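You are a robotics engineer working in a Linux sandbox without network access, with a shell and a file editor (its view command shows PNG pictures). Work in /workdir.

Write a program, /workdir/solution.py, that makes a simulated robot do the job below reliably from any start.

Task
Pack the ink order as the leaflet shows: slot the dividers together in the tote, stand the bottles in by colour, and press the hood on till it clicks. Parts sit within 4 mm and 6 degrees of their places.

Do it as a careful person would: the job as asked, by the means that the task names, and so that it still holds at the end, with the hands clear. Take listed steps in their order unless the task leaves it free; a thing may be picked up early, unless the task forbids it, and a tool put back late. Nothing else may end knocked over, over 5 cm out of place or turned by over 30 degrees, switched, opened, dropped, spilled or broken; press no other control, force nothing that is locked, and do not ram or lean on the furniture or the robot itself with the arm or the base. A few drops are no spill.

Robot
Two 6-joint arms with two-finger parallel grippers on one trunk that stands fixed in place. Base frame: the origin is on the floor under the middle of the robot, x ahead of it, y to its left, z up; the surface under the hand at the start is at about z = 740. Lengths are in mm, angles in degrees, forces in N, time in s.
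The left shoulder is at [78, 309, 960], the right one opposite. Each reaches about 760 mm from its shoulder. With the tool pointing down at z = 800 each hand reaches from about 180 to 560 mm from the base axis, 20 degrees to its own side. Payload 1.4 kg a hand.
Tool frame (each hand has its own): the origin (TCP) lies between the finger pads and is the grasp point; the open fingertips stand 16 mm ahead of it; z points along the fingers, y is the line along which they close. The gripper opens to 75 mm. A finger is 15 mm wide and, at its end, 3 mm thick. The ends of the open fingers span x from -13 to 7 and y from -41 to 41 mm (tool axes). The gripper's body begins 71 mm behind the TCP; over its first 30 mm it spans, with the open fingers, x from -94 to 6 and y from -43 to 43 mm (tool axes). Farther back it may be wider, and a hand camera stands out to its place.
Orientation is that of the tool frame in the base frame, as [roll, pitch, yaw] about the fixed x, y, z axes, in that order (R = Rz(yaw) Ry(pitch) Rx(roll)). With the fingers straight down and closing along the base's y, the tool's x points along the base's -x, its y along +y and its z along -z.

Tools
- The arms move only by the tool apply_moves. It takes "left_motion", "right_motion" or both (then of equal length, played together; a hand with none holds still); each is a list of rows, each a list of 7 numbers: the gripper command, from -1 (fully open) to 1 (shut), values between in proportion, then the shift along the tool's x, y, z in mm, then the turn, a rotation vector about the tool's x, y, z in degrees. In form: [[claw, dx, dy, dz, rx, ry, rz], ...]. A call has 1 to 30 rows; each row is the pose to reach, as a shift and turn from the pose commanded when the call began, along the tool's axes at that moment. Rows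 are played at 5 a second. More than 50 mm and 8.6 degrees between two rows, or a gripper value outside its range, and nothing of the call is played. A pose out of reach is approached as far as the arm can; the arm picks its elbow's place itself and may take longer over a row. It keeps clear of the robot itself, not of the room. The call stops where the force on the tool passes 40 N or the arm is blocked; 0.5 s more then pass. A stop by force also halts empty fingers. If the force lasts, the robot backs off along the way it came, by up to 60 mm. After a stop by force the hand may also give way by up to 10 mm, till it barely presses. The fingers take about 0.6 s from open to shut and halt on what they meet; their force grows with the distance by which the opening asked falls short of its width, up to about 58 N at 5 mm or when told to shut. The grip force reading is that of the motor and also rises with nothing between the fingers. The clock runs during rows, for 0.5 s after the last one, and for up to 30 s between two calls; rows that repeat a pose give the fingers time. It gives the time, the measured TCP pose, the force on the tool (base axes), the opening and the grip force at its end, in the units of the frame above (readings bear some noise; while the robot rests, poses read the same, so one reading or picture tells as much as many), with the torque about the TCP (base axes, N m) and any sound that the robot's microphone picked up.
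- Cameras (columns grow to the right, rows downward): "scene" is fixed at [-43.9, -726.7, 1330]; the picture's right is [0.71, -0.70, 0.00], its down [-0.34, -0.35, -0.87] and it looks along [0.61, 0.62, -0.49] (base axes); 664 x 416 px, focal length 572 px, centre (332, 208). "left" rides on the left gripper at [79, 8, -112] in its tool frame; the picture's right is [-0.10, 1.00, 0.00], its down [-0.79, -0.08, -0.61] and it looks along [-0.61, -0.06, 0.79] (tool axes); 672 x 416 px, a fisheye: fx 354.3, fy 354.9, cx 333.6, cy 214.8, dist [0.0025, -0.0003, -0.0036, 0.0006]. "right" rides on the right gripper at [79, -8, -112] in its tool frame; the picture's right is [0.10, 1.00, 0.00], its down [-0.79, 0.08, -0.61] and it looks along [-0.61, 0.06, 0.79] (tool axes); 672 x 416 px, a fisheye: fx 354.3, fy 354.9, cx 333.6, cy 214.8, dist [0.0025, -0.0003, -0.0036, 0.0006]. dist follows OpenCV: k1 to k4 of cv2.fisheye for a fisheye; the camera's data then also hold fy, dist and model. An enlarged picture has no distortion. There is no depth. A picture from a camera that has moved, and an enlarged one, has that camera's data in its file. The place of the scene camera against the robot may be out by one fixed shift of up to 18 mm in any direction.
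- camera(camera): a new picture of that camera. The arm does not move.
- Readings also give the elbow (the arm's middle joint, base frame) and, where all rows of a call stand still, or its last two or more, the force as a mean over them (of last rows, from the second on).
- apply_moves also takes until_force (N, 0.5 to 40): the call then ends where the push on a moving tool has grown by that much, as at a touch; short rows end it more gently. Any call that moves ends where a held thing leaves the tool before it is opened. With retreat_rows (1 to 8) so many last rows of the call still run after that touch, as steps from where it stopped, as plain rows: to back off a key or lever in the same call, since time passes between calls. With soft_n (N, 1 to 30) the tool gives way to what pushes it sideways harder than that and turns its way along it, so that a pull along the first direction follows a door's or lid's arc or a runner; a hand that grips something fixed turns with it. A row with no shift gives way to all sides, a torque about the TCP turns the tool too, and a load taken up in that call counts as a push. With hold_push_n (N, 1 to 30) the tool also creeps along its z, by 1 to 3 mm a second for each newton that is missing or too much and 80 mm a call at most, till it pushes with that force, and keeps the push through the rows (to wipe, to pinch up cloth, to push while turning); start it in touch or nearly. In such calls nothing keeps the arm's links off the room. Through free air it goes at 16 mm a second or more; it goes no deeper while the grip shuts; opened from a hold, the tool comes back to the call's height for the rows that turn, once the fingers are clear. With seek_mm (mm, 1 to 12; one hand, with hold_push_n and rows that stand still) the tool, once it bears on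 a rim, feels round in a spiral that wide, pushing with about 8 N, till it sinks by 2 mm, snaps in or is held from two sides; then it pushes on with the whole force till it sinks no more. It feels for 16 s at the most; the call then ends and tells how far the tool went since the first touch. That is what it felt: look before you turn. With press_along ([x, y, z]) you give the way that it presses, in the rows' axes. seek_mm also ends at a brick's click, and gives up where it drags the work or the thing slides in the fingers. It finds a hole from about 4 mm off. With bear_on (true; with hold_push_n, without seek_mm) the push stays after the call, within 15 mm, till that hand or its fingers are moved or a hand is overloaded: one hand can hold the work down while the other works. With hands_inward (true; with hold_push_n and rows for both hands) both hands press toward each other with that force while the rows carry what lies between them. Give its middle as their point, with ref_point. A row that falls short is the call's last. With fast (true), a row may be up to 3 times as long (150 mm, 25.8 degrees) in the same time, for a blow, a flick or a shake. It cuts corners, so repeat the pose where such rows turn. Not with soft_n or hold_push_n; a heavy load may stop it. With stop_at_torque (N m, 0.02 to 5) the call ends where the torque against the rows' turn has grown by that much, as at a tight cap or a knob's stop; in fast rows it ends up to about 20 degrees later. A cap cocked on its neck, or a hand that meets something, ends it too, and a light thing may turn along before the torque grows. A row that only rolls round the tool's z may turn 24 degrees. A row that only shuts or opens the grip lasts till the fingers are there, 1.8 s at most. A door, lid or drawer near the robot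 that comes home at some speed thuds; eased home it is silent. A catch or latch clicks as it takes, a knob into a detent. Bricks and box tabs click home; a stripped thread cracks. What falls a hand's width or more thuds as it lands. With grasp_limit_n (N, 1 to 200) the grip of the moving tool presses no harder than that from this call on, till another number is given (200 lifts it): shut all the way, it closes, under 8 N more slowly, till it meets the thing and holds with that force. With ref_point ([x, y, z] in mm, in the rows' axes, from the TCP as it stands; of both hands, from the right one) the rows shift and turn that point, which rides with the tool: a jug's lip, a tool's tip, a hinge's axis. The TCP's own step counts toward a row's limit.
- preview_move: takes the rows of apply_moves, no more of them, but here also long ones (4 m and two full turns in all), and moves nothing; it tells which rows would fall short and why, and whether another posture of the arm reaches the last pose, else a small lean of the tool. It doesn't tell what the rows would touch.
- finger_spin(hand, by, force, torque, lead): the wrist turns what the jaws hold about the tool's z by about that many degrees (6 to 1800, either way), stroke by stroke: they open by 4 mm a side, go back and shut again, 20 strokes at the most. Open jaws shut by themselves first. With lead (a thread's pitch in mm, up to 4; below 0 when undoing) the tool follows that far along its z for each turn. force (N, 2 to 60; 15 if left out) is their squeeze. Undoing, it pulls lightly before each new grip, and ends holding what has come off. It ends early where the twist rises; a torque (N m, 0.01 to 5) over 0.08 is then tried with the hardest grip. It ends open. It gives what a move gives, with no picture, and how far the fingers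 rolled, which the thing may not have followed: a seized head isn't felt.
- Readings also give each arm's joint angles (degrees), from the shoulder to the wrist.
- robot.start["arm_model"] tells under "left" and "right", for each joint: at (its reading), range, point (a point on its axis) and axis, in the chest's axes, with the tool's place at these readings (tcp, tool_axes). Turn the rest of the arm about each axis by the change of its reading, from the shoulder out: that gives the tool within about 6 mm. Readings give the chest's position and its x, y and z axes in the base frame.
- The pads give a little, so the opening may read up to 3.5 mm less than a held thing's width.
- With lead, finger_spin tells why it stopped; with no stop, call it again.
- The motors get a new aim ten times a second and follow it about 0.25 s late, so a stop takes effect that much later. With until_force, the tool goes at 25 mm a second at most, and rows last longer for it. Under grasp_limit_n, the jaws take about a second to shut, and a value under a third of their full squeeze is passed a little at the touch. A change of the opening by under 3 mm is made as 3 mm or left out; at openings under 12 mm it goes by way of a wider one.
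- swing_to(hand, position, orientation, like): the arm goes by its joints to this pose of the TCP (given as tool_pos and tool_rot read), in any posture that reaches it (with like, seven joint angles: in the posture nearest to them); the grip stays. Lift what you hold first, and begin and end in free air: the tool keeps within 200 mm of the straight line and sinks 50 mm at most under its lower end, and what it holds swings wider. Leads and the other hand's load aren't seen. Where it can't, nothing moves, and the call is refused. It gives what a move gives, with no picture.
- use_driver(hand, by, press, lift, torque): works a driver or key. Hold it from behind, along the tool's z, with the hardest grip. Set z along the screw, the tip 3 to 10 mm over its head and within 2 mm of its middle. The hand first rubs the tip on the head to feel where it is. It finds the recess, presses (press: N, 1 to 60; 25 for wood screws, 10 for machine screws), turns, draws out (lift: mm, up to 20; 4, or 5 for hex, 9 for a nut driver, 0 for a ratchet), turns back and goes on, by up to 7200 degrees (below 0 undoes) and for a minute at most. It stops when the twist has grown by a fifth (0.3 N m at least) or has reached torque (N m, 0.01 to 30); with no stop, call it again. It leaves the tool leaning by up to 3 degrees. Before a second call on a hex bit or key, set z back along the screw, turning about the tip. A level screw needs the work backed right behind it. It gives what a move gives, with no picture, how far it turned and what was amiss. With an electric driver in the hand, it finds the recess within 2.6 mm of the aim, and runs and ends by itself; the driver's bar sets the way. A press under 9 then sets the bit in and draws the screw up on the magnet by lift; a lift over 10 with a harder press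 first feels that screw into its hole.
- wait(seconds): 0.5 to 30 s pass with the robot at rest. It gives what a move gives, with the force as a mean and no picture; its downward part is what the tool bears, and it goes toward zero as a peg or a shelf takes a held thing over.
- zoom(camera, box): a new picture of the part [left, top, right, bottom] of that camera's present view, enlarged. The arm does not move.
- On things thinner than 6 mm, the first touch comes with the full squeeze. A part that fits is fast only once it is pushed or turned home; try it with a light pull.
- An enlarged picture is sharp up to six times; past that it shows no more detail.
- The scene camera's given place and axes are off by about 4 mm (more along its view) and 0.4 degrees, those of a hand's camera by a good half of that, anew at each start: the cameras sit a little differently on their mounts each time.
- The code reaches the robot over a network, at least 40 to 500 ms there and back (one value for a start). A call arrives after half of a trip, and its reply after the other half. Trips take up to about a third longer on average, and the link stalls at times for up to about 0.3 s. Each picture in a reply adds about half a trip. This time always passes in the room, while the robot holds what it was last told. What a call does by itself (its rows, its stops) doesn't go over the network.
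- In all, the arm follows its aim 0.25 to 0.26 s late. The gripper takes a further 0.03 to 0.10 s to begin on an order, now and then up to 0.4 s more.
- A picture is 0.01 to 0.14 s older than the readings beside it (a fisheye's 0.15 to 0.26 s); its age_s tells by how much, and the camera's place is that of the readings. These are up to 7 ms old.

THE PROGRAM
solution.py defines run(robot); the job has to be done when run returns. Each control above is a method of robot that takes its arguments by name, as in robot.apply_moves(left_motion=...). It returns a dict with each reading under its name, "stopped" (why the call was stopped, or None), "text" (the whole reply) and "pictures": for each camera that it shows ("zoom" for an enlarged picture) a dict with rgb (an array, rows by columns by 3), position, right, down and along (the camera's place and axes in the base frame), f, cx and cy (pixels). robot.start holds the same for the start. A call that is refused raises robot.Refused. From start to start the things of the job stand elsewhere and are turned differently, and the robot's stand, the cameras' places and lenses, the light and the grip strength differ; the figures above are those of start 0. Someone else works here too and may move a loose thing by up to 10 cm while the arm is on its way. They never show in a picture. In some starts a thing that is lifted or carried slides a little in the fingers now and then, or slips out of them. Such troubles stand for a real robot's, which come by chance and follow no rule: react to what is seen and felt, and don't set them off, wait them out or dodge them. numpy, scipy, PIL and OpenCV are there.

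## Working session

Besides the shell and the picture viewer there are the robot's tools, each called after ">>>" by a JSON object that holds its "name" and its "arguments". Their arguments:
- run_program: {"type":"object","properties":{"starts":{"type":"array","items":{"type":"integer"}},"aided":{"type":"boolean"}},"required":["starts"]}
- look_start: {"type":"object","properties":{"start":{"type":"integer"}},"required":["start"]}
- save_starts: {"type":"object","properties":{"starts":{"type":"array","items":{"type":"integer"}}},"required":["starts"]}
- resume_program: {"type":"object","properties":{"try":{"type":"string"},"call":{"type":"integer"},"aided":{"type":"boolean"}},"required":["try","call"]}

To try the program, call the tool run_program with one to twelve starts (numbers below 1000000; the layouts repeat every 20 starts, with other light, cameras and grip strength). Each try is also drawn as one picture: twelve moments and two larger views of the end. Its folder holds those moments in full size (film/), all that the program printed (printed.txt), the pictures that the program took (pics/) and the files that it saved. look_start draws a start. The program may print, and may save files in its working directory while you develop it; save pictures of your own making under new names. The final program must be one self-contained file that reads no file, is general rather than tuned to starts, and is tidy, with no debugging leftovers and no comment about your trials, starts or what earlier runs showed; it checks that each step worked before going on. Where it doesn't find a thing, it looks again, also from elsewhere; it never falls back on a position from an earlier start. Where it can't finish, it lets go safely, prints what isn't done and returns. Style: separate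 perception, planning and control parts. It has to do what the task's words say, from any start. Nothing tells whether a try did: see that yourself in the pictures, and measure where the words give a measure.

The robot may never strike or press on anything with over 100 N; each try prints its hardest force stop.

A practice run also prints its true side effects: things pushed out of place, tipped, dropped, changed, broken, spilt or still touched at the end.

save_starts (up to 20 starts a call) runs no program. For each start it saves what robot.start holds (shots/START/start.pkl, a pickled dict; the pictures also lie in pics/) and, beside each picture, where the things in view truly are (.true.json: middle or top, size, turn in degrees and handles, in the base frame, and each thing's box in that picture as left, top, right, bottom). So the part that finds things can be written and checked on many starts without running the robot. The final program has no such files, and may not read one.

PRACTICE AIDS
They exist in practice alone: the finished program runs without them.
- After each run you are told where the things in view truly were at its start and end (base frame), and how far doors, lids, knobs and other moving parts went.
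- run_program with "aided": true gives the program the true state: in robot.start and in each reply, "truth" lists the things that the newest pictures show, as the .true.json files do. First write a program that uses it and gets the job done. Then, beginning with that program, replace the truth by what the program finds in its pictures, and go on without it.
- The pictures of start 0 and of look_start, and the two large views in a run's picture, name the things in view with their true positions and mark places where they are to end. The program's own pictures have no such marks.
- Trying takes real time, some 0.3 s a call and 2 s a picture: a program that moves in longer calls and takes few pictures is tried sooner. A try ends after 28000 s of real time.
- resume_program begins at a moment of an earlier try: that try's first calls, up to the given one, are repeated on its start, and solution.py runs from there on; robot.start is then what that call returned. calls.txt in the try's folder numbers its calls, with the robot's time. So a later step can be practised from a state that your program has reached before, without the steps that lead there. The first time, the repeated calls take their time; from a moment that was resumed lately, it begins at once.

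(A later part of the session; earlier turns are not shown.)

View /workdir/tmp/a.png

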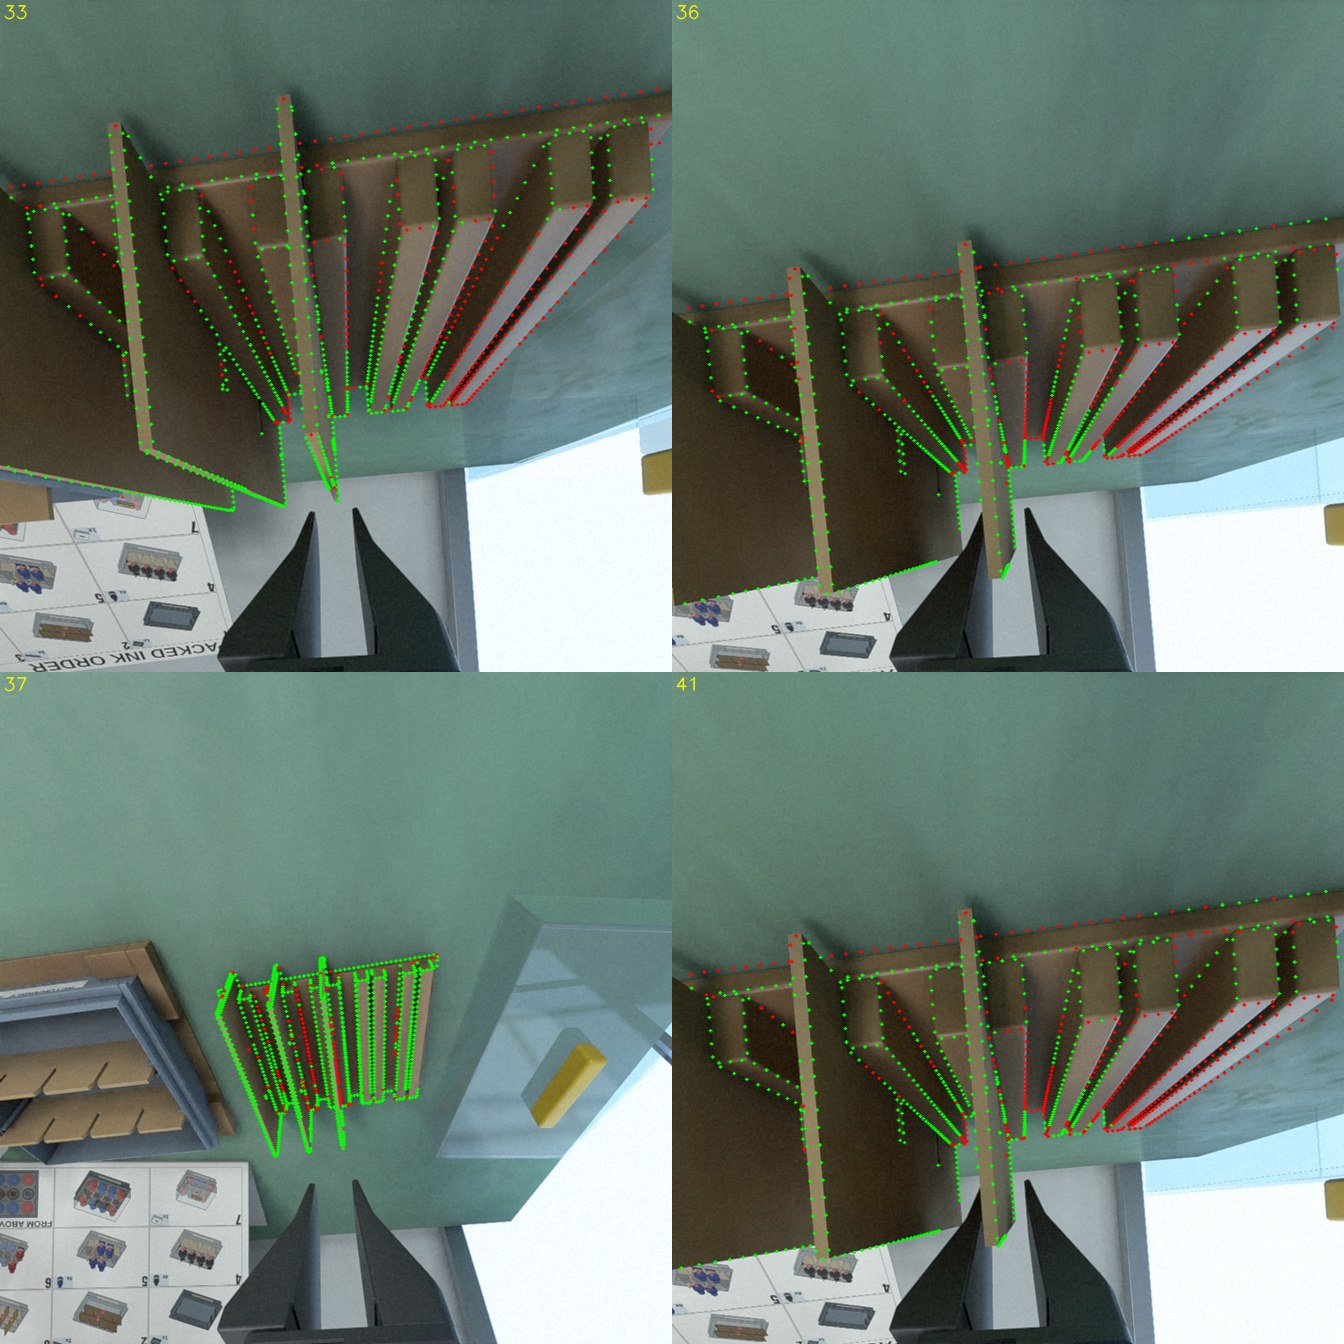

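```bash
cd /workdir; f=runs/030_start105/log.txt; n=$(grep -n '^!!.*did not go in' $f | head -1 | cut -d: -f1); m=$(head -$n $f | grep -n '^ plan' | tail -1 | cut -d: -f1); sed -n "$m,$((m+170))p" $f | cut -c1-190 | grep -v 'fit tote\|^   step' | sed 's/lag\[[^]]*\]//' | awk 'NR<=90'; echo ...; sed -n "$((n-8)),$((n+14))p" $f | cut -c1-190 | sed 's/lag\[[^]]*\]//'
```

```text
 plan black bottle right g0 lean35 cost25 from[570 -269] to[528 8 748] tilt0
== take_bottle black bottle call 179 t 304
    play right c180 t310 n22 dq[-33.32 -15.52 27.52 -6.43 2.77 4.75]  b71 z138.3 F[1 -0 0] w44.0 
    look right pic85 f301
      fit rack s0.60 n99 d[-4.5 -6.2 -2.4 -0.2 0.1 -0.5] 0.1s
  steer True left[8.4 -7.6 2.2 0.2 -0.0 0.3]
    play right c182 t312 n7 dq[-0.91 1.91 7.49 -9.82 -0.37 -0.25]  b79 z95.6 F[-1 0 0] w44.0 
    look right pic86 f301
      fit rack s0.57 n63 d[-0.9 0.4 -2.0 -0.1 0.3 0.1] 0.1s
    play right c184 t314 n2 dq[0.13 0.38 -0.01 0.06 -0.07 -0.08]  b79 z92.1 F[-1 0 0] w44.0 
    look right pic87 f301
      fit rack s0.57 n59 d[-0.3 1.0 0.3 -0.1 0.1 0.1] 0.1s
  steer True left[0.9 1.1 1.5 0.0 0.1 -0.3]
    play right c186 t315 n2 dq[-0.04 -0.01 0.05 -0.06 -0.38 -0.09]  b79 z92.0 F[0 0 1] w24.8 
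== take_bottle done: black bottle in tote frame [41.0 -256.1 -5.7 0.0 -0.0 0.8] base [564.7 -273.2 734.3]
    play right c187 t318 n13 dq[-0.09 -6.35 -16.03 23.68 -0.10 -0.04]  b63 z200.6 F[1 0 -2] w24.8 
    play right c188 t323 n19 dq[28.23 18.14 -34.09 16.62 -12.15 -17.87]  b29 z217.6 F[-4 -1 -2] w24.7 
    look right pic88 f301
      fit bottle s0.73 n137 d[0.7 0.8 -4.7 0.6 -0.4 0.0] 0.1s
  gate[0 0 0] land[-9.6 3.4 37.0 1.7 3.7 -0.7]
    play right c190 t326 n6 dq[-0.08 4.22 -0.68 -0.88 -1.33 -3.52]  b29 z185.0 F[-3 -3 -2] w24.7 
    look right pic89 f301
      fit bottle s0.73 n137 d[0.6 0.6 -4.7 0.5 -0.4 0.0] 0.1s
  gate[0 0 0] land[-1.4 0.1 3.2 0.4 2.3 2.9]
    play right c192 t328 n5 dq[-0.03 0.52 -0.37 0.61 -1.02 -2.54]  b29 z181.8 F[-2 -1 -3] w24.7 
    look right pic90 f301
      fit bottle s0.74 n133 d[0.5 0.5 -4.6 0.5 -0.3 0.0] 0.1s
  gate[0 0 0] land[-2.1 0.6 -0.3 -0.0 2.3 5.4]
    play right c194 t331 n3 dq[-0.00 -0.30 0.16 0.17 0.00 -0.05]  b30 z183.2 F[0 1 -1] w24.7 
    look right pic91 f301
      fit bottle s0.74 n132 d[0.6 0.5 -4.7 0.4 -0.3 0.0] 0.1s
  gate[0 0 0] land[-3.6 1.1 0.5 -0.0 2.3 5.4]
    play right c196 t333 n3 dq[0.07 -0.34 -0.31 0.39 -0.04 -0.05]  b31 z186.9 F[2 2 -2] w24.7 
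    look right pic92 f301
      fit bottle s0.74 n133 d[0.6 0.5 -4.7 0.5 -0.4 0.0] 0.1s
  gate[0 0 0] land[-4.8 1.6 5.1 -0.0 2.4 5.4]
    play right c198 t335 n3 dq[0.08 0.38 0.05 -1.03 -0.01 0.00]  b32 z184.8 F[-2 -1 -2] w24.7 
    look right pic93 f301
      fit bottle s0.73 n137 d[0.7 0.6 -4.7 0.6 -0.4 -0.0] 0.1s
  gate[0 0 0] land[-0.1 -0.0 3.8 -0.3 1.5 5.4]
    play right c200 t337 n3 dq[0.11 0.86 -0.36 0.05 0.05 0.00]  b32 z179.6 F[-1 -2 -1] w24.7 
    look right pic94 f301
      fit bottle s0.75 n136 d[0.7 0.5 -4.7 0.5 -0.4 0.0] 0.1s
  gate[0 0 0] land[0.6 -0.5 -1.3 -0.4 1.3 5.4]
    play right c202 t339 n2 dq[0.07 0.51 -0.87 0.57 -0.05 -0.03]  b32 z180.1 F[2 1 -0] w24.7 
    look right pic95 f301
      fit bottle s0.73 n135 d[0.7 0.6 -4.7 0.5 -0.4 0.0] 0.1s
  gate[0 0 0] land[0.5 -0.5 -1.6 -0.4 1.3 5.4]
    play right c204 t342 n3 dq[0.07 -0.43 0.04 0.15 0.06 -0.01]  b33 z183.9 F[3 1 -1] w24.7 
    look right pic96 f301
      fit bottle s0.73 n131 d[0.6 0.6 -4.7 0.5 -0.3 -0.0] 0.1s
  gate[0 0 0] land[-1.2 -0.0 -0.9 -0.4 1.5 5.4]
    play right c206 t344 n3 dq[0.00 -0.86 0.43 -0.15 0.01 -0.06]  b34 z186.8 F[4 2 -0] w24.7 
    look right pic97 f301
      fit bottle s0.73 n138 d[0.7 0.6 -4.7 0.6 -0.4 -0.0] 0.1s
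  gate[0 0 0] land[-2.1 0.4 5.0 -0.4 1.4 5.4]
    play right c208 t346 n5 dq[0.16 0.38 -0.62 0.43 -1.11 -2.91]  b34 z186.9 F[2 1 -1] w24.7 
    look right pic98 f301
      fit bottle s0.74 n136 d[0.7 0.6 -4.7 0.6 -0.4 0.0] 0.1s
  gate[0 0 0] land[-0.6 0.1 5.4 -1.0 1.0 8.3]
    play right c210 t349 n3 dq[0.08 0.71 0.12 0.03 0.08 -0.07]  b35 z179.9 F[0 1 -1] w24.7 
    look right pic99 f301
      fit bottle s0.75 n131 d[0.5 0.6 -4.6 0.5 -0.3 0.0] 0.1s
  gate[0 0 0] land[-2.0 -0.4 -1.1 -1.3 1.1 8.2]
    play right c212 t351 n2 dq[0.17 0.31 -0.39 0.24 0.05 0.02]  b35 z179.8 F[3 1 -0] w24.7 
    look right pic100 f301
      fit bottle s0.73 n133 d[0.5 0.6 -4.6 0.5 -0.3 -0.0] 0.0s
  gate[0 0 0] land[-2.1 -0.3 -1.4 -1.3 1.1 8.2]
    play right c214 t353 n3 dq[-0.00 0.23 -1.05 0.89 0.02 -0.09]  b35 z183.2 F[2 0 -1] w24.7 
    look right pic101 f301
      fit bottle s0.73 n127 d[0.5 0.5 -4.6 0.5 -0.3 -0.0] 0.0s
  gate[0 0 0] land[-3.7 0.1 -2.0 -1.3 1.5 8.3]
  enter True
== set_bottle call 215 t 353
    play right c216 t358 n17 dq[-0.84 0.09 14.33 -15.35 -1.88 0.20]  b50 z118.4 F[1 -0 -0] w24.7 
    look right pic102 f301
      fit bottle s0.65 n53 d[-1.0 -0.3 -4.5 0.2 0.5 0.0] 0.1s
  gate[0 0 0] land[-6.8 1.0 10.3 0.5 1.8 -0.1]
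    play right c218 t360 n3 dq[0.13 0.58 -0.40 -0.73 -0.76 -1.60]  b50 z118.4 F[-0 -1 -0] w24.5 
    look right pic103 f301
      fit bottle s0.36 n56 d[-1.3 0.7 -4.2 0.2 0.7 -0.0] 0.4s
  gate[0 0 0] land[-1.4 -0.0 9.7 -0.3 1.1 1.6]
    play right c220 t363 n4 dq[0.07 0.46 -0.62 0.52 -0.52 -1.44]  b50 z117.9 F[-1 -0 -1] w24.5 
    look right pic104 f301
      fit bottle s0.33 n56 d[0.6 0.7 -4.0 0.1 -0.4 0.0] 0.3s
  gate[0 0 0] land[0.9 -0.3 8.6 -0.7 -0.1 2.9]
    play right c222 t365 n3 dq[-0.03 0.49 -0.31 0.29 0.05 -0.04]  b50 z114.6 F[1 1 0] w24.5 
    look right pic105 f301
      fit bottle s0.29 n51 d[0.2 -0.1 0.2 0.2 -0.1 -0.0] 0.3s
  gate[0 0 0] land[0.4 -0.1 5.3 -0.7 -0.1 2.8]
...
    play right c414 t594 n3 dq[0.06 0.35 -0.49 0.35 -0.01 0.05]  b48 z113.5 F[-4 -3 6] w24.5 
   step want[0.00 1.00 0.00 0.00 0.00 0.00] got[0.06 0.35 -0.49 0.35 -0.01 0.05]
    look right pic201 f301
      fit tote s0.54 n705 d[-0.2 -0.1 0.1 0.1 0.2 -0.1] 0.6s
      fit bottle s0.30 n55 d[-0.2 0.6 -0.4 0.2 0.1 0.0] 0.4s
  gate[0 0 0] land[2.3 1.5 8.7 1.1 -0.0 0.8]
  enter False
    play right c416 t597 n3 dq[0.30 -0.67 0.56 -0.22 0.72 0.29]  b49 z117.4 F[3 1 -1] w24.5 
!! Setback with the black bottles: the black bottle did not go in. call 416 t 597
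    play right c417 t600 n13 dq[-0.15 0.97 -26.80 25.13 -0.03 -0.20]  b22 z227.7 F[3 1 -1] w24.5 
== let_go call 417 t 600
== set_down call 417 t 600
    play right c418 t605 n21 dq[17.46 -29.91 71.82 -43.45 17.79 25.71]  b94 z128.4 F[1 -0 -1] w24.5 
    look right pic202 f301
      fit tote s0.68 n975 d[-1.0 1.0 3.2 0.5 -0.2 -0.4] 0.6s
      fit bottle s0.68 n133 d[-0.2 0.7 -7.6 0.6 -0.0 0.0] 0.1s
    play right c420 t609 n11 dq[0.12 2.08 3.02 -6.69 -0.00 0.27]  b97 z105.5 F[-0 -1 2] w24.5 
    play right c421 t610 n2 dq[0.01 0.16 -0.09 0.13 0.13 0.16]  b97 z104.6 F[0 -1 2] w39.5 
    play right c422 t612 n6 dq[-0.15 -5.09 -5.49 9.37 -0.00 -0.06]  b91 z157.1 F[0 -0 -2] w39.5 
== survey_bottles call 422 t 612
    play right c423 t618 n25 dq[-54.04 -4.48 -24.53 50.72 -3.04 -8.66]  b67 z264.4 F[0 1 0] w39.5 
    look right pic203 f301
      fit tote s0.69 n1088 d[-11.2 -6.4 -4.5 -0.5 1.3 0.3] 0.5s
```

```bash
cd /workdir; f=runs/030_start101/log.txt; n=$(grep -n '^!!.*did not go in' $f | head -1 | cut -d: -f1); m=$(head -$n $f | grep -n '^ plan' | tail -1 | cut -d: -f1); sed -n "$m,$((n+12))p" $f | grep 'plan\|fit bottle\|gate\|enter\|==' | cut -c1-120 | sed 's/ *fit bottle//; s/gate.0 0 0. //; s/ 0\.[0-9]s$//' | paste - - | awk 'NR<=32 || NR%8==0'; echo; grep -n '^!!' $f
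```

```text
 plan plan_centring blue bottle right g0 lean48 cost41 from[586 23] to[586 23 748] tilt0	== take_bottle blue bottle call 345 t 565
== take_bottle done: blue bottle in tote frame [47.0 23.5 7.8 0.0 -0.0 19.0] base [585.7 22.7 747.8]	== set_bottle call 353 t 575
 s0.04 n27 d[-0.0 0.3 0.7 -0.0 0.0 0.0]	  land[-5.0 -1.2 6.9 -0.2 1.3 0.1]
 s0.03 n32 d[0.0 -0.2 -0.9 -0.0 -0.0 -0.0]	  land[-1.5 -0.2 8.0 -0.0 0.9 0.1]
 s0.03 n32 d[-0.2 0.3 0.2 -0.0 0.1 0.0]	  land[-2.1 -0.5 7.0 -0.0 1.0 0.1]
 s0.04 n29 d[-0.0 -0.1 1.4 0.0 0.0 -0.0]	  land[-2.0 -0.6 7.0 -0.0 1.0 0.0]
 s0.04 n31 d[-0.1 -0.2 1.1 -0.0 0.1 -0.0]	  land[0.1 -0.1 8.1 0.1 0.6 0.0]
 s0.04 n29 d[0.0 0.7 0.3 0.1 -0.0 0.0]	  land[-0.2 -0.4 7.0 0.0 0.7 -0.0]
 s0.04 n29 d[-0.2 0.9 0.1 0.2 0.1 0.0]	  land[0.5 -0.2 7.0 0.0 0.6 0.0]
 s0.03 n31 d[0.1 0.5 -0.1 -0.0 -0.1 0.0]	  land[2.3 -0.0 6.8 -0.1 0.6 -0.1]
 s0.03 n30 d[-0.0 0.7 -0.7 0.1 0.0 0.0]	  land[1.8 -0.3 7.0 -0.0 0.7 -0.2]
 s0.03 n30 d[-0.1 -0.0 1.2 -0.0 0.1 -0.0]	  land[0.3 -0.8 7.1 -0.1 1.0 -0.3]
 s0.04 n31 d[0.0 -0.2 1.0 0.1 -0.0 -0.0]	  land[0.7 -0.8 7.0 -0.2 1.0 -0.2]
 s0.05 n31 d[-0.1 -0.3 1.0 -0.0 0.1 -0.0]	  land[1.5 -0.7 7.0 -0.2 0.9 -0.2]
 s0.04 n30 d[-0.2 0.1 1.2 -0.1 0.1 0.0]	  land[1.5 -0.7 6.9 -0.2 1.0 -0.3]
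 s0.03 n32 d[-0.2 -0.2 1.3 -0.0 0.1 -0.0]	  land[1.4 -0.6 7.0 -0.3 1.3 -0.3]
 s0.04 n30 d[-0.0 0.1 1.4 -0.1 0.0 0.0]	  land[1.6 -0.2 7.0 -0.4 1.4 -0.4]
 s0.03 n30 d[0.1 -0.0 1.4 -0.1 -0.1 -0.0]	  land[1.4 -0.2 7.1 -0.5 1.7 -0.5]
 s0.03 n33 d[-0.3 -0.1 0.7 -0.0 0.2 0.0]	  land[1.2 -0.1 7.2 -0.6 1.9 -0.5]
 s0.03 n32 d[0.0 -0.1 -0.3 -0.0 -0.0 -0.0]	  land[0.9 -0.2 7.4 -0.7 2.1 -0.5]
 s0.02 n33 d[0.1 -0.5 -0.6 -0.1 -0.1 -0.0]	  land[0.7 -0.0 7.6 -0.9 2.4 -0.6]
 s0.06 n32 d[-0.0 1.7 -1.6 0.4 0.0 0.0]	  land[0.4 -0.1 7.8 -1.0 2.7 -0.6]
 s0.05 n34 d[-0.1 1.2 -0.5 0.3 0.0 -0.0]	  land[0.2 0.0 7.9 -1.3 3.1 -0.6]
 s0.16 n34 d[-0.9 2.3 -6.6 0.5 0.4 0.0]	  land[-0.4 -0.3 8.3 -1.4 3.4 -0.7]
 s0.06 n36 d[-0.0 -0.1 0.7 -0.0 0.0 -0.0]	  land[-0.6 -0.1 8.6 -1.7 3.7 -1.0]
 s0.09 n35 d[0.2 1.8 -2.0 0.4 -0.1 0.0]	  land[-0.9 -0.0 8.7 -2.1 4.4 -1.1]
 s0.07 n35 d[0.5 2.1 -1.8 0.5 -0.3 0.0]	  land[-1.6 -0.5 8.9 -2.2 4.5 -1.2]
  enter False	 s0.05 n31 d[0.3 -0.3 1.3 -0.2 -0.2 -0.0]
  land[-4.4 -2.6 8.0 -0.4 1.4 -0.0]	 s0.04 n30 d[-0.1 -0.4 -1.2 0.0 0.1 -0.0]
  land[-3.1 -1.7 8.1 -0.1 1.3 -0.4]	 s0.05 n29 d[-0.0 0.7 -0.1 0.1 0.0 0.0]
  land[-1.8 -1.7 7.5 -0.1 1.2 -0.5]	 s0.04 n30 d[0.0 0.4 0.1 0.1 -0.0 0.0]
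  land[-1.5 -0.3 7.7 0.4 1.2 -1.1]	 s0.04 n30 d[-0.1 0.3 -0.9 0.1 0.0 0.0]
  land[1.7 0.8 7.3 0.3 1.1 -1.1]	 s0.04 n33 d[0.2 0.0 -1.6 0.0 -0.1 -0.0]
  land[1.0 1.4 8.1 -1.1 3.0 -1.4]	 s0.04 n30 d[0.2 1.1 -1.6 0.3 -0.1 0.0]
 s0.05 n31 d[0.3 -0.2 -1.5 -0.1 -0.2 0.0]	  land[-1.7 -0.9 7.9 0.3 1.0 -0.4]
 s0.05 n31 d[0.0 -0.1 1.7 0.0 0.0 -0.0]	  land[1.5 -0.1 7.5 0.4 1.2 -0.5]
 s0.15 n33 d[0.0 1.9 -6.3 0.4 -0.0 0.0]	  land[1.5 0.9 7.7 -0.7 3.0 -0.6]
  land[-1.4 -2.1 8.2 -0.2 0.9 0.1]	 s0.06 n31 d[0.1 -0.0 -1.4 0.1 -0.1 -0.0]
  land[2.2 0.3 7.9 0.7 0.5 -1.0]	 s0.04 n33 d[0.1 0.4 -1.3 0.2 -0.1 0.0]
  land[2.9 0.8 7.9 -0.1 1.9 -1.1]	 s0.05 n36 d[0.3 0.8 -1.4 0.1 -0.2 0.0]
  land[2.4 1.5 8.6 -0.9 3.9 -1.0]	  enter False

784:!! Setback with the blue bottles: the blue bottle slipped out of the fingers. call 269 t 459
1613:!! Setback with the blue bottles: the blue bottle did not go in. call 554 t 844
1805:!! Setback with the blue bottles: the blue bottle slipped out of the fingers. call 624 t 961
2881:!! Setback with the hood: the hood slipped out of the fingers. call 1027 t 1670
2997:!! The order is packed. call 1078 t 1799
2998:!! calls 1078 t 1799.2 cpu 504 call 1078 t 1799
```

```bash
cd /workdir; for s in 112 110 119; do echo $s; grep 'stands\|^!!\|packed' runs/030_start$s/log.txt | cut -c1-250 | sed 's/  stands //' | tr '\n' ';' | cut -c1-3300; echo; done
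```

```text
112
bla 0 [0 75] [0.1 -0.8 0.1];!! Setback with the black bottles: the black bottle slipped out of the fingers. call 201 t 383;  packed bla[-0.5 -0.8 0.0];bla 0 [0 25] [0.5 1.6 0.3];bla 0 [0 -25] [2.4 -0.3 0.2];!! Setback with the black bottles: the black bottle slipped out of the fingers. call 281 t 552;  packed bla[-0.3 -0.4 -0.0] bla[1.8 -1.1 0.1] bla[-0.1 1.1 0.1];bla 0 [0 -75] [-1.2 -1.0 0.7];  packed bla[0.0 -0.2 0.1] bla[1.9 -1.3 0.1] bla[0.7 1.4 0.3] bla[-1.3 -0.3 -0.1];blu 0 [50 25] [0.4 0.7 0.4];blu 0 [50 -25] [-1.2 -3.2 -0.0];blu 1 [50 -25] [-2.2 -1.7 -0.1];blu 2 [50 -25] [-3.6 -2.0 0.0];blu 3 [50 -25] [-2.8 -2.3 -0.1];blu 4 [50 -25] [-3.0 -1.5 -0.2];blu 0 [-50 25] [-3.5 -1.5 0.0];blu 1 [-50 25] [-2.8 -3.8 -0.1];blu 2 [-50 25] [-3.0 -2.0 -0.0];blu 3 [-50 25] [-2.7 -4.6 -0.1];blu 4 [-50 25] [-2.8 -4.0 -0.1];blu 5 [-50 25] [-3.0 -4.0 -0.1];blu 6 [-50 25] [-2.7 -3.7 -0.2];blu 7 [-50 25] [-2.9 -2.5 0.0];blu 0 [-50 -25] [-0.2 -0.4 0.2];  packed bla[-0.5 -0.8 -0.1] bla[0.6 -1.2 0.1] bla[0.2 1.5 0.3] blu[-0.5 -0.3 0.4] bla[-1.1 -0.8 -0.1] blu[-3.6 -2.0 -0.2] blu[-2.5 -1.0 -0.6] blu[-0.3 0.9 0.3];red 0 [50 75] [-2.8 -0.0 0.1];red 1 [50 75] [-2.5 -1.8 -0.0];red 2 [50 75] [-3.7 -1.2 -0.1];red 3 [50 75] [-3.8 -2.9 -0.0];red 4 [50 75] [1.8 1.3 0.6];red 0 [50 -75] [-2.6 1.6 0.2];red 1 [50 -75] [-2.9 -0.3 0.2];red 2 [50 -75] [-3.4 -1.5 0.2];red 3 [50 -75] [-3.6 -1.3 0.3];red 4 [50 -75] [-3.3 -2.6 0.2];red 5 [50 -75] [-4.1 -3.1 0.2];red 6 [50 -75] [0.4 1.1 0.3];red 0 [-50 -75] [1.5 0.4 0.6];red 0 [-50 75] [-0.4 -0.8 0.5];  packed bla[-0.1 -1.0 -0.1] bla[1.1 -1.4 0.1] bla[0.0 0.9 0.2] blu[-0.4 0.7 0.5] red[-0.9 -0.9 -0.2] bla[-1.1 -0.1 -0.0] blu[-3.4 -2.0 -0.2] blu[-2.5 -1.0 -0.4] blu[-1.1 0.7 -0.0] red[1.3 -0.7 1.5] red[1.7 -0.6 -0.1] red[0.0 0.4 0.8];!! The order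 is packed. call 1088 t 2168;!! calls 1088 t 2168.0 cpu 606 call 1088 t 2168;

110
bla 0 [0 75] [0.9 0.4 0.1];bla 0 [0 25] [1.7 0.3 0.3];bla 0 [0 -25] [2.4 -0.0 0.3];bla 0 [0 -75] [-0.6 -0.9 0.5];  packed bla[1.9 0.1 0.1] bla[-0.6 -0.9 0.0] bla[0.6 0.1 0.3] bla[1.3 0.4 0.3];blu 0 [50 25] [0.4 0.3 0.3];!! Setback with the blue bottles: the blue bottle slipped out of the fingers. call 349 t 588;  packed bla[1.1 -0.4 0.2] bla[-0.7 -0.8 0.0] bla[0.5 -0.2 0.2] bla[0.9 0.3 0.2] blu[0.1 -0.7 0.2];blu 0 [50 -25] [-1.3 -0.4 0.1];blu 0 [-50 25] [-2.0 -2.4 0.0];blu 1 [-50 25] [-2.9 -3.3 -0.0];blu 2 [-50 25] [-3.0 -2.8 0.0];blu 3 [-50 25] [-1.1 -2.0 0.1];!! Setback with the blue bottles: the fingers did not close on the blue bottle. call 497 t 849;  packed bla[0.9 -0.3 0.2] bla[-0.6 -1.1 0.0] bla[0.6 0.1 0.2] bla[0.9 0.5 0.1] blu[-0.3 0.4 -0.2] blu[-1.4 -2.3 0.1] blu[-1.8 -0.8 -0.4];!! Setback with the blue bottles: the fingers did not close on the blue bottle. call 533 t 947;  packed bla[0.9 -0.2 0.1] bla[-0.9 -0.7 0.1] bla[0.6 0.0 0.2] bla[1.0 0.5 0.1] blu[0.1 0.5 -0.1] blu[-1.4 -2.6 0.2] blu[-1.6 -0.7 -0.4];!! Setback with the blue bottles: the fingers did not close on the blue bottle. call 571 t 1044;  packed bla[0.7 -0.1 0.1] bla[-0.7 -0.7 0.0] bla[0.5 0.3 0.2] bla[1.2 0.5 0.1] blu[-0.1 0.6 -0.2] blu[-1.4 -2.3 0.1] blu[-1.6 -0.8 -0.4];!! Setback with the blue bottles: the fingers did not close on the blue bottle. call 605 t 1144;  packed bla[0.8 -0.3 0.1] bla[-0.8 -0.9 0.0] bla[0.8 0.2 0.3] bla[1.0 0.4 0.1] blu[0.1 0.5 -0.2] blu[-1.4 -2.2 0.1] blu[-1.8 -0.8 -0.4];!! Setback with the blue bottles: the fingers did not close on the blue bottle. call 643 t 1243;  packed bla[1.0 -0.6 0.1] bla[-0.7 -1.2 0.0] bla[0.6 0.0 0.3] bla[0.7 0.3 0.2] blu[-0.2 0.4 -0.2] blu[-1.4 -2.4 0.1] blu[-1.9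 -0.8 -0.5];!! Setback with the blue bottles: the fingers did not close on the blue bottle. call 681 t 1339;  packed bla[1.0 -0.7 0.1] bla[-1.1 -0.7 0.0] bla[0.5 0.1 0.1] bla[1.1 0.3 0.1] blu[-0.2 0.3 -0.2] blu[-1.5 -2.6 0.2] blu[-1.9 -1.0 -0.5];!! Setback with the blue bottles: the blue bottle slipped out of the fingers. call 713 t 1454;  packed bla[0.9 -0.6 0.2] bla[-0.9 -0.9 0.1] bla[0.6 0.0 0.2] bla[1.0 0.2 0.1] blu[-0.3 0.4 -0.2] blu[-1.5 -2.4 -0.0] blu[-2.0 -1.0 -0.5];  packed bla[0.8 0.4 0.1] bla[-0.7 -0.4 -0.0] bla[0.6 0.2 0.0] bla[0.7 0.5 0.1] blu[0.2 0.4 0.3] blu[-1.3 -1.9 0.2] blu[-1.5 -0.6 -0.3];  packed bla[0.9 -0.2 0.1] bla[-1.1 -0.7 0.1] bla[0.7 0.3 0.2] bla[1.1 -0.2 0.1] blu[0.2 0.4 0.3] blu[-1.9 -2.0 -0.3] blu[-2.8 -0.6 -0.4];!! Setback with the blue bottles: a blue bottle was not found. call 736 t 1523;  packed bla[0.9 -0.3 0.1] bla[-1.0 -1.1 0.1] bla[0.7 0.1 0.3] bla[1.1 0.3 0.2] blu[-0.1 0.5 -0.2] blu[-1.6 -2.4 -0.0] blu[-1.8 -0.8 -0.5];  packed bla[1.0 0.5 0.2] bla[-0.7 0.1 0.0] bla[0.9 0.4 0.1] bla[1.0 0.6 0.1] blu[0.3 0.5 0.3] blu[-1.2 -1.7 0.2] blu[-1.7 -0.6 -0.2];  packed bla[0.8 0.2 0.1] bla[-1.0 -0.6 0.0] bla[0.5 0.4 0.2] bla[1.0 0.1 0.2] blu[0.3 0.5 0.3] blu[-1.9 -1.7 -0.2] blu[-2.5 -0.2 -0.3];!! Setback with the blue bottles: a blue bottle was not found. call 756 t 1590;  packed bla[1.0 -0.1 0.1] bla[-0.7 -1.0 -0.0] bla[0.7 0.3 0.3] bla[0.9 0.4 0.2] blu[-0.2 0.7 -0.2] blu[-1.4 -2.6 0.2] blu[-1.8 -0.8 -0.4];  packed bla[1.0 0.7 0.1] bla[-0.2 0.1 0.0] bla[0.8 0.4 -0.0] bla[1.0 0.4 0.1] blu[0.5 0.3 0.2] blu[-1.2 -1.6 0.2] blu[

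119
bla 0 [0 75] [-0.6 0.5 0.4];bla 0 [0 25] [0.6 1.2 0.6];bla 0 [0 -25] [0.0 1.4 0.5];bla 0 [0 -75] [-2.7 0.0 0.3];bla 1 [0 -75] [-2.2 1.4 0.4];  packed bla[-0.5 0.4 -0.0] bla[-0.6 1.2 0.1] bla[-2.5 0.5 0.1] bla[-0.5 1.1 0.2];blu 0 [50 25] [-0.5 -1.0 0.4];blu 0 [50 -25] [-0.6 0.4 0.5];blu 0 [-50 25] [-2.8 -0.9 0.2];blu 1 [-50 25] [-2.9 -2.1 -0.0];blu 2 [-50 25] [-2.6 -1.3 0.1];blu 0 [-50 -25] [-3.0 -2.3 0.4];blu 1 [-50 -25] [-3.1 -1.4 0.0];blu 2 [-50 -25] [-3.0 -2.9 -0.0];blu 3 [-50 -25] [-3.0 -4.1 -0.1];blu 4 [-50 -25] [-3.0 -1.4 0.2];  packed bla[-0.5 -0.2 -0.0] bla[0.3 0.9 0.1] bla[-0.7 0.6 0.0] blu[-2.9 -2.0 0.3] bla[0.1 1.6 0.1] blu[-2.8 -1.4 -0.4] blu[-1.1 -0.5 -0.4] blu[0.0 0.0 0.0];blu 3 [-50 25] [-3.0 -2.1 -0.1];blu 4 [-50 25] [-3.3 -1.7 -0.1];blu 5 [-50 25] [-3.3 -2.1 -0.0];red 0 [50 75] [-2.5 1.4 0.2];red 1 [50 75] [-2.5 0.6 0.2];red 0 [50 -75] [-3.3 -1.4 0.4];red 1 [50 -75] [-3.9 -1.0 0.1];red 2 [50 -75] [-3.8 -2.7 0.3];red 3 [50 -75] [-3.5 -1.6 0.5];red 4 [50 -75] [-3.1 -0.6 0.1];red 0 [-50 -75] [0.6 -1.0 0.5];red 0 [-50 75] [-1.5 -0.1 0.5];  packed red[-1.4 -0.2 -0.3] bla[-0.3 -0.7 -0.1] bla[0.1 0.4 0.1] bla[-1.9 0.5 0.1] blu[-2.8 -1.7 0.4] bla[-0.5 0.9 0.1] blu[-3.0 -1.4 -0.4] blu[-1.5 -1.5 -0.6] blu[-0.6 -0.2 -0.1] red[-1.6 -0.2 -1.0] red[0.5 -0.9 1.2] red[-2.1 -0.9 0.0];!! The order is packed. call 893 t 1590;!! calls 893 t 1590.5 cpu 426 call 893 t 1590;
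```

```bash
cd /workdir; f=runs/030_start112/log.txt; n=$(grep -n 'stands blu 2 \[-50 25' $f | head -1 | cut -d: -f1); e=$(grep -n 'stands blu 4 \[-50 25' $f | head -1 | cut -d: -f1); sed -n "$n,${e}p" $f | cut -c1-170 | grep -v '^   step' | sed 's/lag\[[^]]*\]//'
```

```text
  stands blu 2 [-50 25] [-3.0 -2.0 -0.0]
 plan plan_centring blue bottle right g0 lean40 cost39 from[476 -40] to[476 -40 748] tilt0
== take_bottle blue bottle call 550 t 1047
    play right c551 t1050 n4 dq[0.48 1.60 -2.42 3.03 0.62 0.78]  b85 z148.1 F[-0 -2 -0] w43.9 
    look right pic239 f301
      fit tote s0.44 n1421 d[-0.3 -0.4 -1.2 0.4 0.1 0.3] 1.1s
  steer True left[3.4 -1.4 5.1 -0.4 -0.3 -0.0]
    play right c553 t1054 n6 dq[-0.43 4.13 4.95 -9.17 -0.76 -0.45]  b89 z104.9 F[-0 -1 0] w43.9 
    look right pic240 f301
      fit tote s0.45 n1149 d[1.8 -2.0 -0.3 -0.1 -0.2 -0.2] 1.0s
  steer True left[0.9 -2.4 1.9 0.3 -0.4 0.2]
    play right c555 t1057 n2 dq[-0.18 -0.09 0.66 -0.97 -0.18 -0.12]  b90 z104.5 F[-1 0 1] w25.1 
== take_bottle done: blue bottle in tote frame [-53.0 23.0 7.6 0.0 -0.0 30.2] base [475.9 -39.9 747.6]
    play right c556 t1059 n3 dq[-0.06 -0.46 -1.43 2.50 0.15 -0.04]  b88 z111.5 F[1 0 -2] w25.1 
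== set_bottle call 556 t 1059
    play right c557 t1060 n3 dq[0.19 0.05 0.01 -0.26 0.06 0.06]  b88 z111.6 F[-1 -0 -2] w25.1 
    look right pic241 f301
      fit tote s0.44 n1100 d[-0.2 2.2 0.8 0.6 -0.2 0.6] 1.1s
      fit bottle s0.35 n59 d[2.4 1.6 -0.0 0.2 -1.4 -0.0] 0.5s
  gate[0 0 0] land[-4.1 0.1 6.8 -0.2 -0.0 -0.2]
    play right c559 t1064 n3 dq[-0.06 0.20 0.34 -0.48 -0.11 -0.08]  b88 z108.7 F[-1 -0 -1] w25.1 
    look right pic242 f301
      fit tote s0.44 n1078 d[0.1 -0.1 -0.4 0.0 -0.1 0.1] 1.0s
      fit bottle s0.31 n56 d[2.3 1.4 0.0 -0.0 -1.4 -0.0] 0.4s
  gate[0 0 0] land[-3.3 0.2 4.9 -0.3 -0.1 -0.1]
    play right c561 t1067 n2 dq[-0.16 -0.03 0.28 -0.36 -0.24 -0.27]  b88 z108.7 F[-0 -0 -1] w25.1 
    look right pic243 f301
      fit tote s0.43 n1057 d[1.1 0.1 -0.2 0.1 -0.1 0.0] 1.0s
      fit bottle s0.30 n56 d[2.0 1.5 0.0 0.0 -1.2 0.0] 0.5s
  gate[0 0 0] land[-2.9 0.3 4.2 -0.1 -0.1 0.2]
    play right c563 t1071 n2 dq[-0.11 -0.06 0.28 -0.28 -0.15 -0.09]  b88 z108.1 F[-1 -1 -0] w25.1 
    look right pic244 f301
      fit tote s0.44 n1069 d[0.7 0.4 -1.0 0.1 0.1 0.1] 0.8s
      fit bottle s0.29 n56 d[2.0 1.6 0.0 0.2 -1.2 -0.0] 0.4s
  gate[0 0 0] land[-3.0 0.3 4.1 -0.1 -0.2 0.3]
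    play right c565 t1074 n2 dq[-0.11 -0.07 0.27 -0.26 -0.14 -0.08]  b88 z108.2 F[0 -0 -1] w25.1 
    look right pic245 f301
      fit tote s0.44 n1048 d[0.7 0.5 -0.9 0.2 0.1 0.2] 0.9s
      fit bottle s0.30 n56 d[2.1 1.5 0.0 0.1 -1.3 -0.0] 0.5s
  gate[0 0 0] land[-3.1 0.4 4.1 0.1 -0.1 0.3]
    play right c567 t1077 n2 dq[-0.01 -0.05 0.25 -0.25 -0.04 -0.53]  b88 z108.1 F[-1 0 -2] w25.1 
    look right pic246 f301
      fit tote s0.44 n1104 d[0.3 1.2 -1.1 0.0 0.1 0.2] 0.8s
      fit bottle s0.31 n55 d[2.2 1.5 0.1 -0.1 -1.3 0.0] 0.5s
  gate[0 0 0] land[-3.0 -1.0 4.1 -0.5 -0.1 0.5]
    play right c569 t1080 n2 dq[-0.11 -0.10 0.29 -0.59 -0.09 0.49]  b88 z108.9 F[-1 -0 -2] w25.1 
    look right pic247 f301
      fit tote s0.44 n1084 d[0.5 0.6 -0.9 0.3 0.2 0.2] 0.8s
      fit bottle s0.36 n57 d[2.1 1.4 0.0 0.0 -1.2 0.0] 0.4s
  gate[0 0 0] land[-1.7 -0.3 4.7 -0.0 -0.2 0.1]
    play right c571 t1084 n2 dq[-0.02 0.47 0.26 0.20 0.11 -0.14]  b88 z103.4 F[-0 -1 -1] w25.1 
    look right pic248 f301
      fit tote s0.45 n1052 d[0.1 0.4 -1.8 0.2 0.2 0.3] 0.7s
      fit bottle s0.27 n42 d[0.9 1.5 -0.1 -0.1 -0.5 0.0] 0.4s
  gate[0 0 0] land[-4.1 -1.4 0.6 -0.4 0.1 -0.2]
  enter True
    play right c573 t1087 n2 dq[-0.10 -0.03 0.18 -0.19 -0.11 -0.07]  b88 z104.6 F[-1 -0 -0] w39.9 
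    play right c574 t1089 n6 dq[-0.24 -4.72 -4.70 8.82 -0.02 -0.04]  b84 z153.6 F[-2 -2 -1] w39.9 
    look right pic249 f301
      fit tote s0.45 n1376 d[0.8 -0.3 0.2 0.5 0.1 0.3] 0.9s
      fit rack s0.29 n64 d[-4.7 -2.6 -0.1 0.0 -0.0 0.0] 0.1s
  stands blu 3 [-50 25] [-2.7 -4.6 -0.1]
 plan plan_centring blue bottle right g0 lean43 cost40 from[476 -43] to[476 -43 747] tilt0
== take_bottle blue bottle call 575 t 1089
    play right c576 t1092 n5 dq[-0.43 -1.64 5.25 -6.77 -0.60 -0.25]  b88 z149.3 F[1 2 0] w43.9 
    look right pic250 f301
      fit tote s0.44 n1403 d[1.3 -1.3 -0.6 0.5 0.1 0.1] 1.1s
  steer True left[4.8 -2.4 4.6 -0.1 -0.1 0.4]
    play right c578 t1096 n6 dq[-0.37 4.40 5.01 -9.49 -0.35 -0.02]  b93 z104.9 F[1 0 1] w43.9 
    look right pic251 f301
      fit tote s0.46 n1138 d[0.5 -0.5 -0.6 -0.3 -0.1 -0.2] 1.1s
  steer True left[1.9 -0.5 1.5 0.2 -0.1 0.0]
    play right c580 t1099 n2 dq[-0.19 0.04 0.25 -0.33 -0.40 -0.09]  b93 z104.8 F[-1 1 2] w24.8 
== take_bottle done: blue bottle in tote frame [-52.7 20.4 7.5 0.0 -0.0 30.2] base [476.2 -42.6 747.5]
    play right c581 t1101 n3 dq[0.04 -0.45 -1.33 2.29 0.16 -0.03]  b92 z111.3 F[0 0 -3] w24.8 
== set_bottle call 581 t 1101
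    play right c582 t1102 n4 dq[0.23 0.23 -0.96 1.23 0.02 0.03]  b91 z112.4 F[-1 -0 -1] w24.8 
    look right pic252 f301
      fit tote s0.44 n1092 d[-0.7 2.4 -0.3 0.1 -0.0 0.4] 1.0s
      fit bottle s0.35 n56 d[1.5 1.1 -1.0 0.4 -0.8 -0.0] 0.5s
  gate[0 0 0] land[-6.7 -2.2 6.7 0.2 1.0 -0.1]
    play right c584 t1106 n3 dq[-0.17 0.51 0.18 -0.87 -1.25 -1.45]  b91 z109.3 F[-0 0 -2] w24.8 
    look right pic253 f301
      fit tote s0.45 n1061 d[0.5 -0.0 -1.0 -0.0 0.1 0.0] 0.9s
      fit bottle s0.31 n55 d[1.5 1.1 -0.9 0.4 -0.9 -0.0] 0.5s
  gate[0 0 0] land[-3.8 -0.5 4.1 0.2 0.5 1.6]
    play right c586 t1109 n3 dq[-0.05 -0.10 0.23 -0.38 0.02 0.04]  b91 z110.2 F[0 1 -0] w24.8 
    look right pic254 f301
      fit tote s0.44 n1060 d[0.7 -0.0 -0.3 0.1 0.0 -0.0] 1.0s
      fit bottle s0.33 n58 d[1.3 1.1 -1.0 0.5 -0.8 -0.0] 0.5s
  gate[0 0 0] land[-3.1 -0.4 4.3 0.4 0.4 1.6]
    play right c588 t1113 n2 dq[-0.09 -0.05 0.20 -0.18 -0.11 -0.04]  b91 z109.7 F[-0 0 -1] w24.8 
    look right pic255 f301
      fit tote s0.45 n1060 d[0.6 0.3 -0.8 0.2 0.1 0.1] 0.9s
      fit bottle s0.32 n58 d[1.7 1.1 -1.0 0.4 -1.0 -0.0] 0.4s
  gate[0 0 0] land[-2.8 -0.3 4.3 0.2 0.2 1.6]
    play right c590 t1116 n2 dq[-0.18 0.01 0.16 -0.49 -0.17 -0.09]  b91 z110.2 F[1 0 -1] w24.8 
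    look right pic256 f301
      fit tote s0.44 n1057 d[1.1 -0.3 -0.6 0.3 0.1 0.1] 0.8s
      fit bottle s0.35 n58 d[1.4 1.2 -1.0 0.6 -0.8 -0.0] 0.4s
  gate[0 0 0] land[-2.1 -0.2 4.6 0.5 0.2 1.6]
    play right c592 t1119 n2 dq[-0.20 -0.05 0.18 0.22 -0.15 -0.12]  b91 z109.4 F[1 0 -1] w24.8 
    look right pic257 f301
      fit tote s0.44 n1060 d[0.5 0.3 -1.3 0.2 0.2 0.1] 0.8s
      fit bottle s0.32 n54 d[1.4 1.1 -0.9 0.4 -0.8 -0.0] 0.4s
  gate[0 0 0] land[-3.8 -0.3 4.1 0.2 0.4 1.6]
    play right c594 t1122 n3 dq[-0.02 -0.12 0.24 -0.84 0.04 -0.08]  b91 z111.4 F[-0 -0 -2] w24.8 
    look right pic258 f301
      fit tote s0.44 n1060 d[0.4 0.5 -0.5 0.1 0.1 0.2] 0.8s
      fit bottle s0.31 n60 d[1.6 1.2 -1.0 0.5 -0.9 -0.0] 0.4s
  gate[0 0 0] land[-0.6 -0.6 5.4 0.2 -0.2 1.5]
    play right c596 t1125 n2 dq[-0.21 0.60 0.11 0.41 -0.15 -0.10]  b91 z104.7 F[-1 -0 0] w24.8 
    look right pic259 f301
      fit tote s0.45 n1049 d[0.2 -0.2 -1.7 0.2 0.2 0.1] 0.9s
      fit bottle s0.26 n43 d[0.6 0.8 -1.0 0.1 -0.3 -0.0] 0.4s
  gate[0 0 0] land[-2.8 -0.8 0.1 0.2 0.3 1.5]
  enter True
    play right c598 t1129 n2 dq[-0.07 -0.07 0.17 -0.14 -0.08 -0.04]  b91 z105.9 F[-2 -1 0] w39.9 
    play right c599 t1131 n6 dq[-0.19 -4.57 -4.78 8.95 -0.13 -0.13]  b86 z153.0 F[-0 0 -0] w39.9 
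    look right pic260 f301
      fit tote s0.44 n1312 d[0.6 0.2 -0.5 0.6 0.2 0.4] 0.8s
      fit rack s0.29 n63 d[-4.5 -2.1 -0.1 0.0 -0.0 0.0] 0.1s
  stands blu 4 [-50 25] [-2.8 -4.0 -0.1]
```

```bash
cd /workdir; f=runs/030_start112/log.txt; n=$(grep -n 'stands blu 2 \[-50 25' $f | head -1 | cut -d: -f1); e=$(grep -n 'stands blu 4 \[-50 25' $f | head -1 | cut -d: -f1); sed -n "$n,${e}p" $f | cut -c1-170 | grep '^   step\|land\|play' | sed 's/.*play.*\(lag\[[^]]*\]\).*/\1/; s/gate.0 0 0. //' | tr '\n' ' ' | sed 's/land\[[^]]*\]/&\n/g; s/  */ /g'
```

```text
lag[0.17 0.91 -1.05 0.36 0.31 0.13] lag[-0.33 1.01 0.35 -0.84 -0.25 -0.41] lag[-0.28 1.01 0.01 -0.20 -0.22 -0.37] lag[-0.02 -1.60 -0.68 0.28 -0.10 -0.11] lag[0.00 0.17 -1.28 -0.19 -0.16 0.32] land[-4.1 0.1 6.8 -0.2 -0.0 -0.2]
 lag[-0.01 0.65 -0.67 -0.83 0.15 -0.05] step want[-0.00 0.32 -0.00 -0.87 -0.00 -0.00] got[-0.06 0.20 0.34 -0.48 -0.11 -0.08] land[-3.3 0.2 4.9 -0.3 -0.1 -0.1]
 lag[0.08 -0.31 -0.61 -0.79 0.28 -0.38] step want[-0.00 -0.00 -0.00 -0.70 -0.00 -0.16] got[-0.16 -0.03 0.28 -0.36 -0.24 -0.27] land[-2.9 0.3 4.2 -0.1 -0.1 0.2]
 lag[0.03 -0.28 -0.61 -0.79 0.19 -0.61] step want[-0.00 -0.00 -0.00 -0.62 -0.00 -0.21] got[-0.11 -0.06 0.28 -0.28 -0.15 -0.09] land[-3.0 0.3 4.1 -0.1 -0.2 0.3]
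 lag[0.03 -0.27 -0.60 -0.82 0.19 -0.61] step want[-0.00 -0.00 -0.00 -0.63 -0.00 -0.21] got[-0.11 -0.07 0.27 -0.26 -0.14 -0.08] land[-3.1 0.4 4.1 0.1 -0.1 0.3]
 lag[-0.07 -0.28 -0.59 -0.87 0.08 -0.43] step want[-0.00 -0.00 -0.00 -0.67 -0.00 -0.27] got[-0.01 -0.05 0.25 -0.25 -0.04 -0.53] land[-3.0 -1.0 4.1 -0.5 -0.1 0.5]
 lag[0.03 -0.23 -0.63 -1.23 0.13 0.18] step want[-0.00 -0.00 -0.00 -0.64 -0.00 0.45] got[-0.11 -0.10 0.29 -0.59 -0.09 0.49] land[-1.7 -0.3 4.7 -0.0 -0.2 0.1]
 lag[-0.05 0.74 -0.59 -0.27 -0.07 0.01] step want[0.00 0.69 0.00 0.00 0.00 0.00] got[-0.02 0.47 0.26 0.20 0.11 -0.14] land[-4.1 -1.4 0.6 -0.4 0.1 -0.2]
 lag[-0.05 0.71 -0.56 -0.27 -0.13 -0.06] lag[0.16 -0.58 -1.16 0.57 0.07 -0.10] lag[-0.31 -0.87 0.33 -0.44 -0.21 -0.24] lag[-0.39 1.04 0.25 -0.60 -0.29 0.01] lag[-0.32 1.00 0.24 -0.54 -0.11 -0.00] lag[-0.12 -1.73 -0.68 0.51 -0.05 -0.11] lag[0.28 -0.41 -0.67 -0.89 0.44 0.50] land[-6.7 -2.2 6.7 0.2 1.0 -0.1]
 lag[0.09 0.43 -0.46 -0.96 -0.13 -0.49] step want[-0.00 0.50 -0.00 -1.52 -1.12 -1.46] got[-0.17 0.51 0.18 -0.87 -1.25 -1.45] land[-3.8 -0.5 4.1 0.2 0.5 1.6]
 lag[-0.02 -0.32 -0.51 -0.77 0.07 -0.17] step want[-0.00 -0.00 -0.00 -0.84 -0.00 -0.00] got[-0.05 -0.10 0.23 -0.38 0.02 0.04] land[-3.1 -0.4 4.3 0.4 0.4 1.6]
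 lag[0.01 -0.37 -0.48 -0.83 0.21 -0.10] step want[-0.00 -0.00 -0.00 -0.69 -0.00 -0.00] got[-0.09 -0.05 0.20 -0.18 -0.11 -0.04] land[-2.8 -0.3 4.3 0.2 0.2 1.6]
 lag[0.10 -0.43 -0.44 -1.12 0.26 -0.04] step want[-0.00 -0.00 -0.00 -0.63 -0.00 -0.00] got[-0.18 0.01 0.16 -0.49 -0.17 -0.09] land[-2.1 -0.2 4.6 0.5 0.2 1.6]
 lag[0.12 -0.37 -0.46 -1.00 0.24 -0.02] step want[-0.00 -0.00 -0.00 -0.47 -0.00 -0.00] got[-0.20 -0.05 0.18 0.22 -0.15 -0.12] land[-3.8 -0.3 4.1 0.2 0.4 1.6]
 lag[-0.05 -0.30 -0.52 -1.10 0.06 -0.05] step want[-0.00 -0.00 -0.00 -0.85 -0.00 -0.00] got[-0.02 -0.12 0.24 -0.84 0.04 -0.08] land[-0.6 -0.6 5.4 0.2 -0.2 1.5]
 lag[0.13 0.62 -0.40 -0.33 0.25 -0.03] step want[0.00 0.77 0.00 0.00 0.00 0.00] got[-0.21 0.60 0.11 0.41 -0.15 -0.10] land[-2.8 -0.8 0.1 0.2 0.3 1.5]
 lag[0.04 0.69 -0.42 -0.38 0.19 -0.10] lag[0.11 -1.06 -0.88 0.67 0.23 -0.01] 
```

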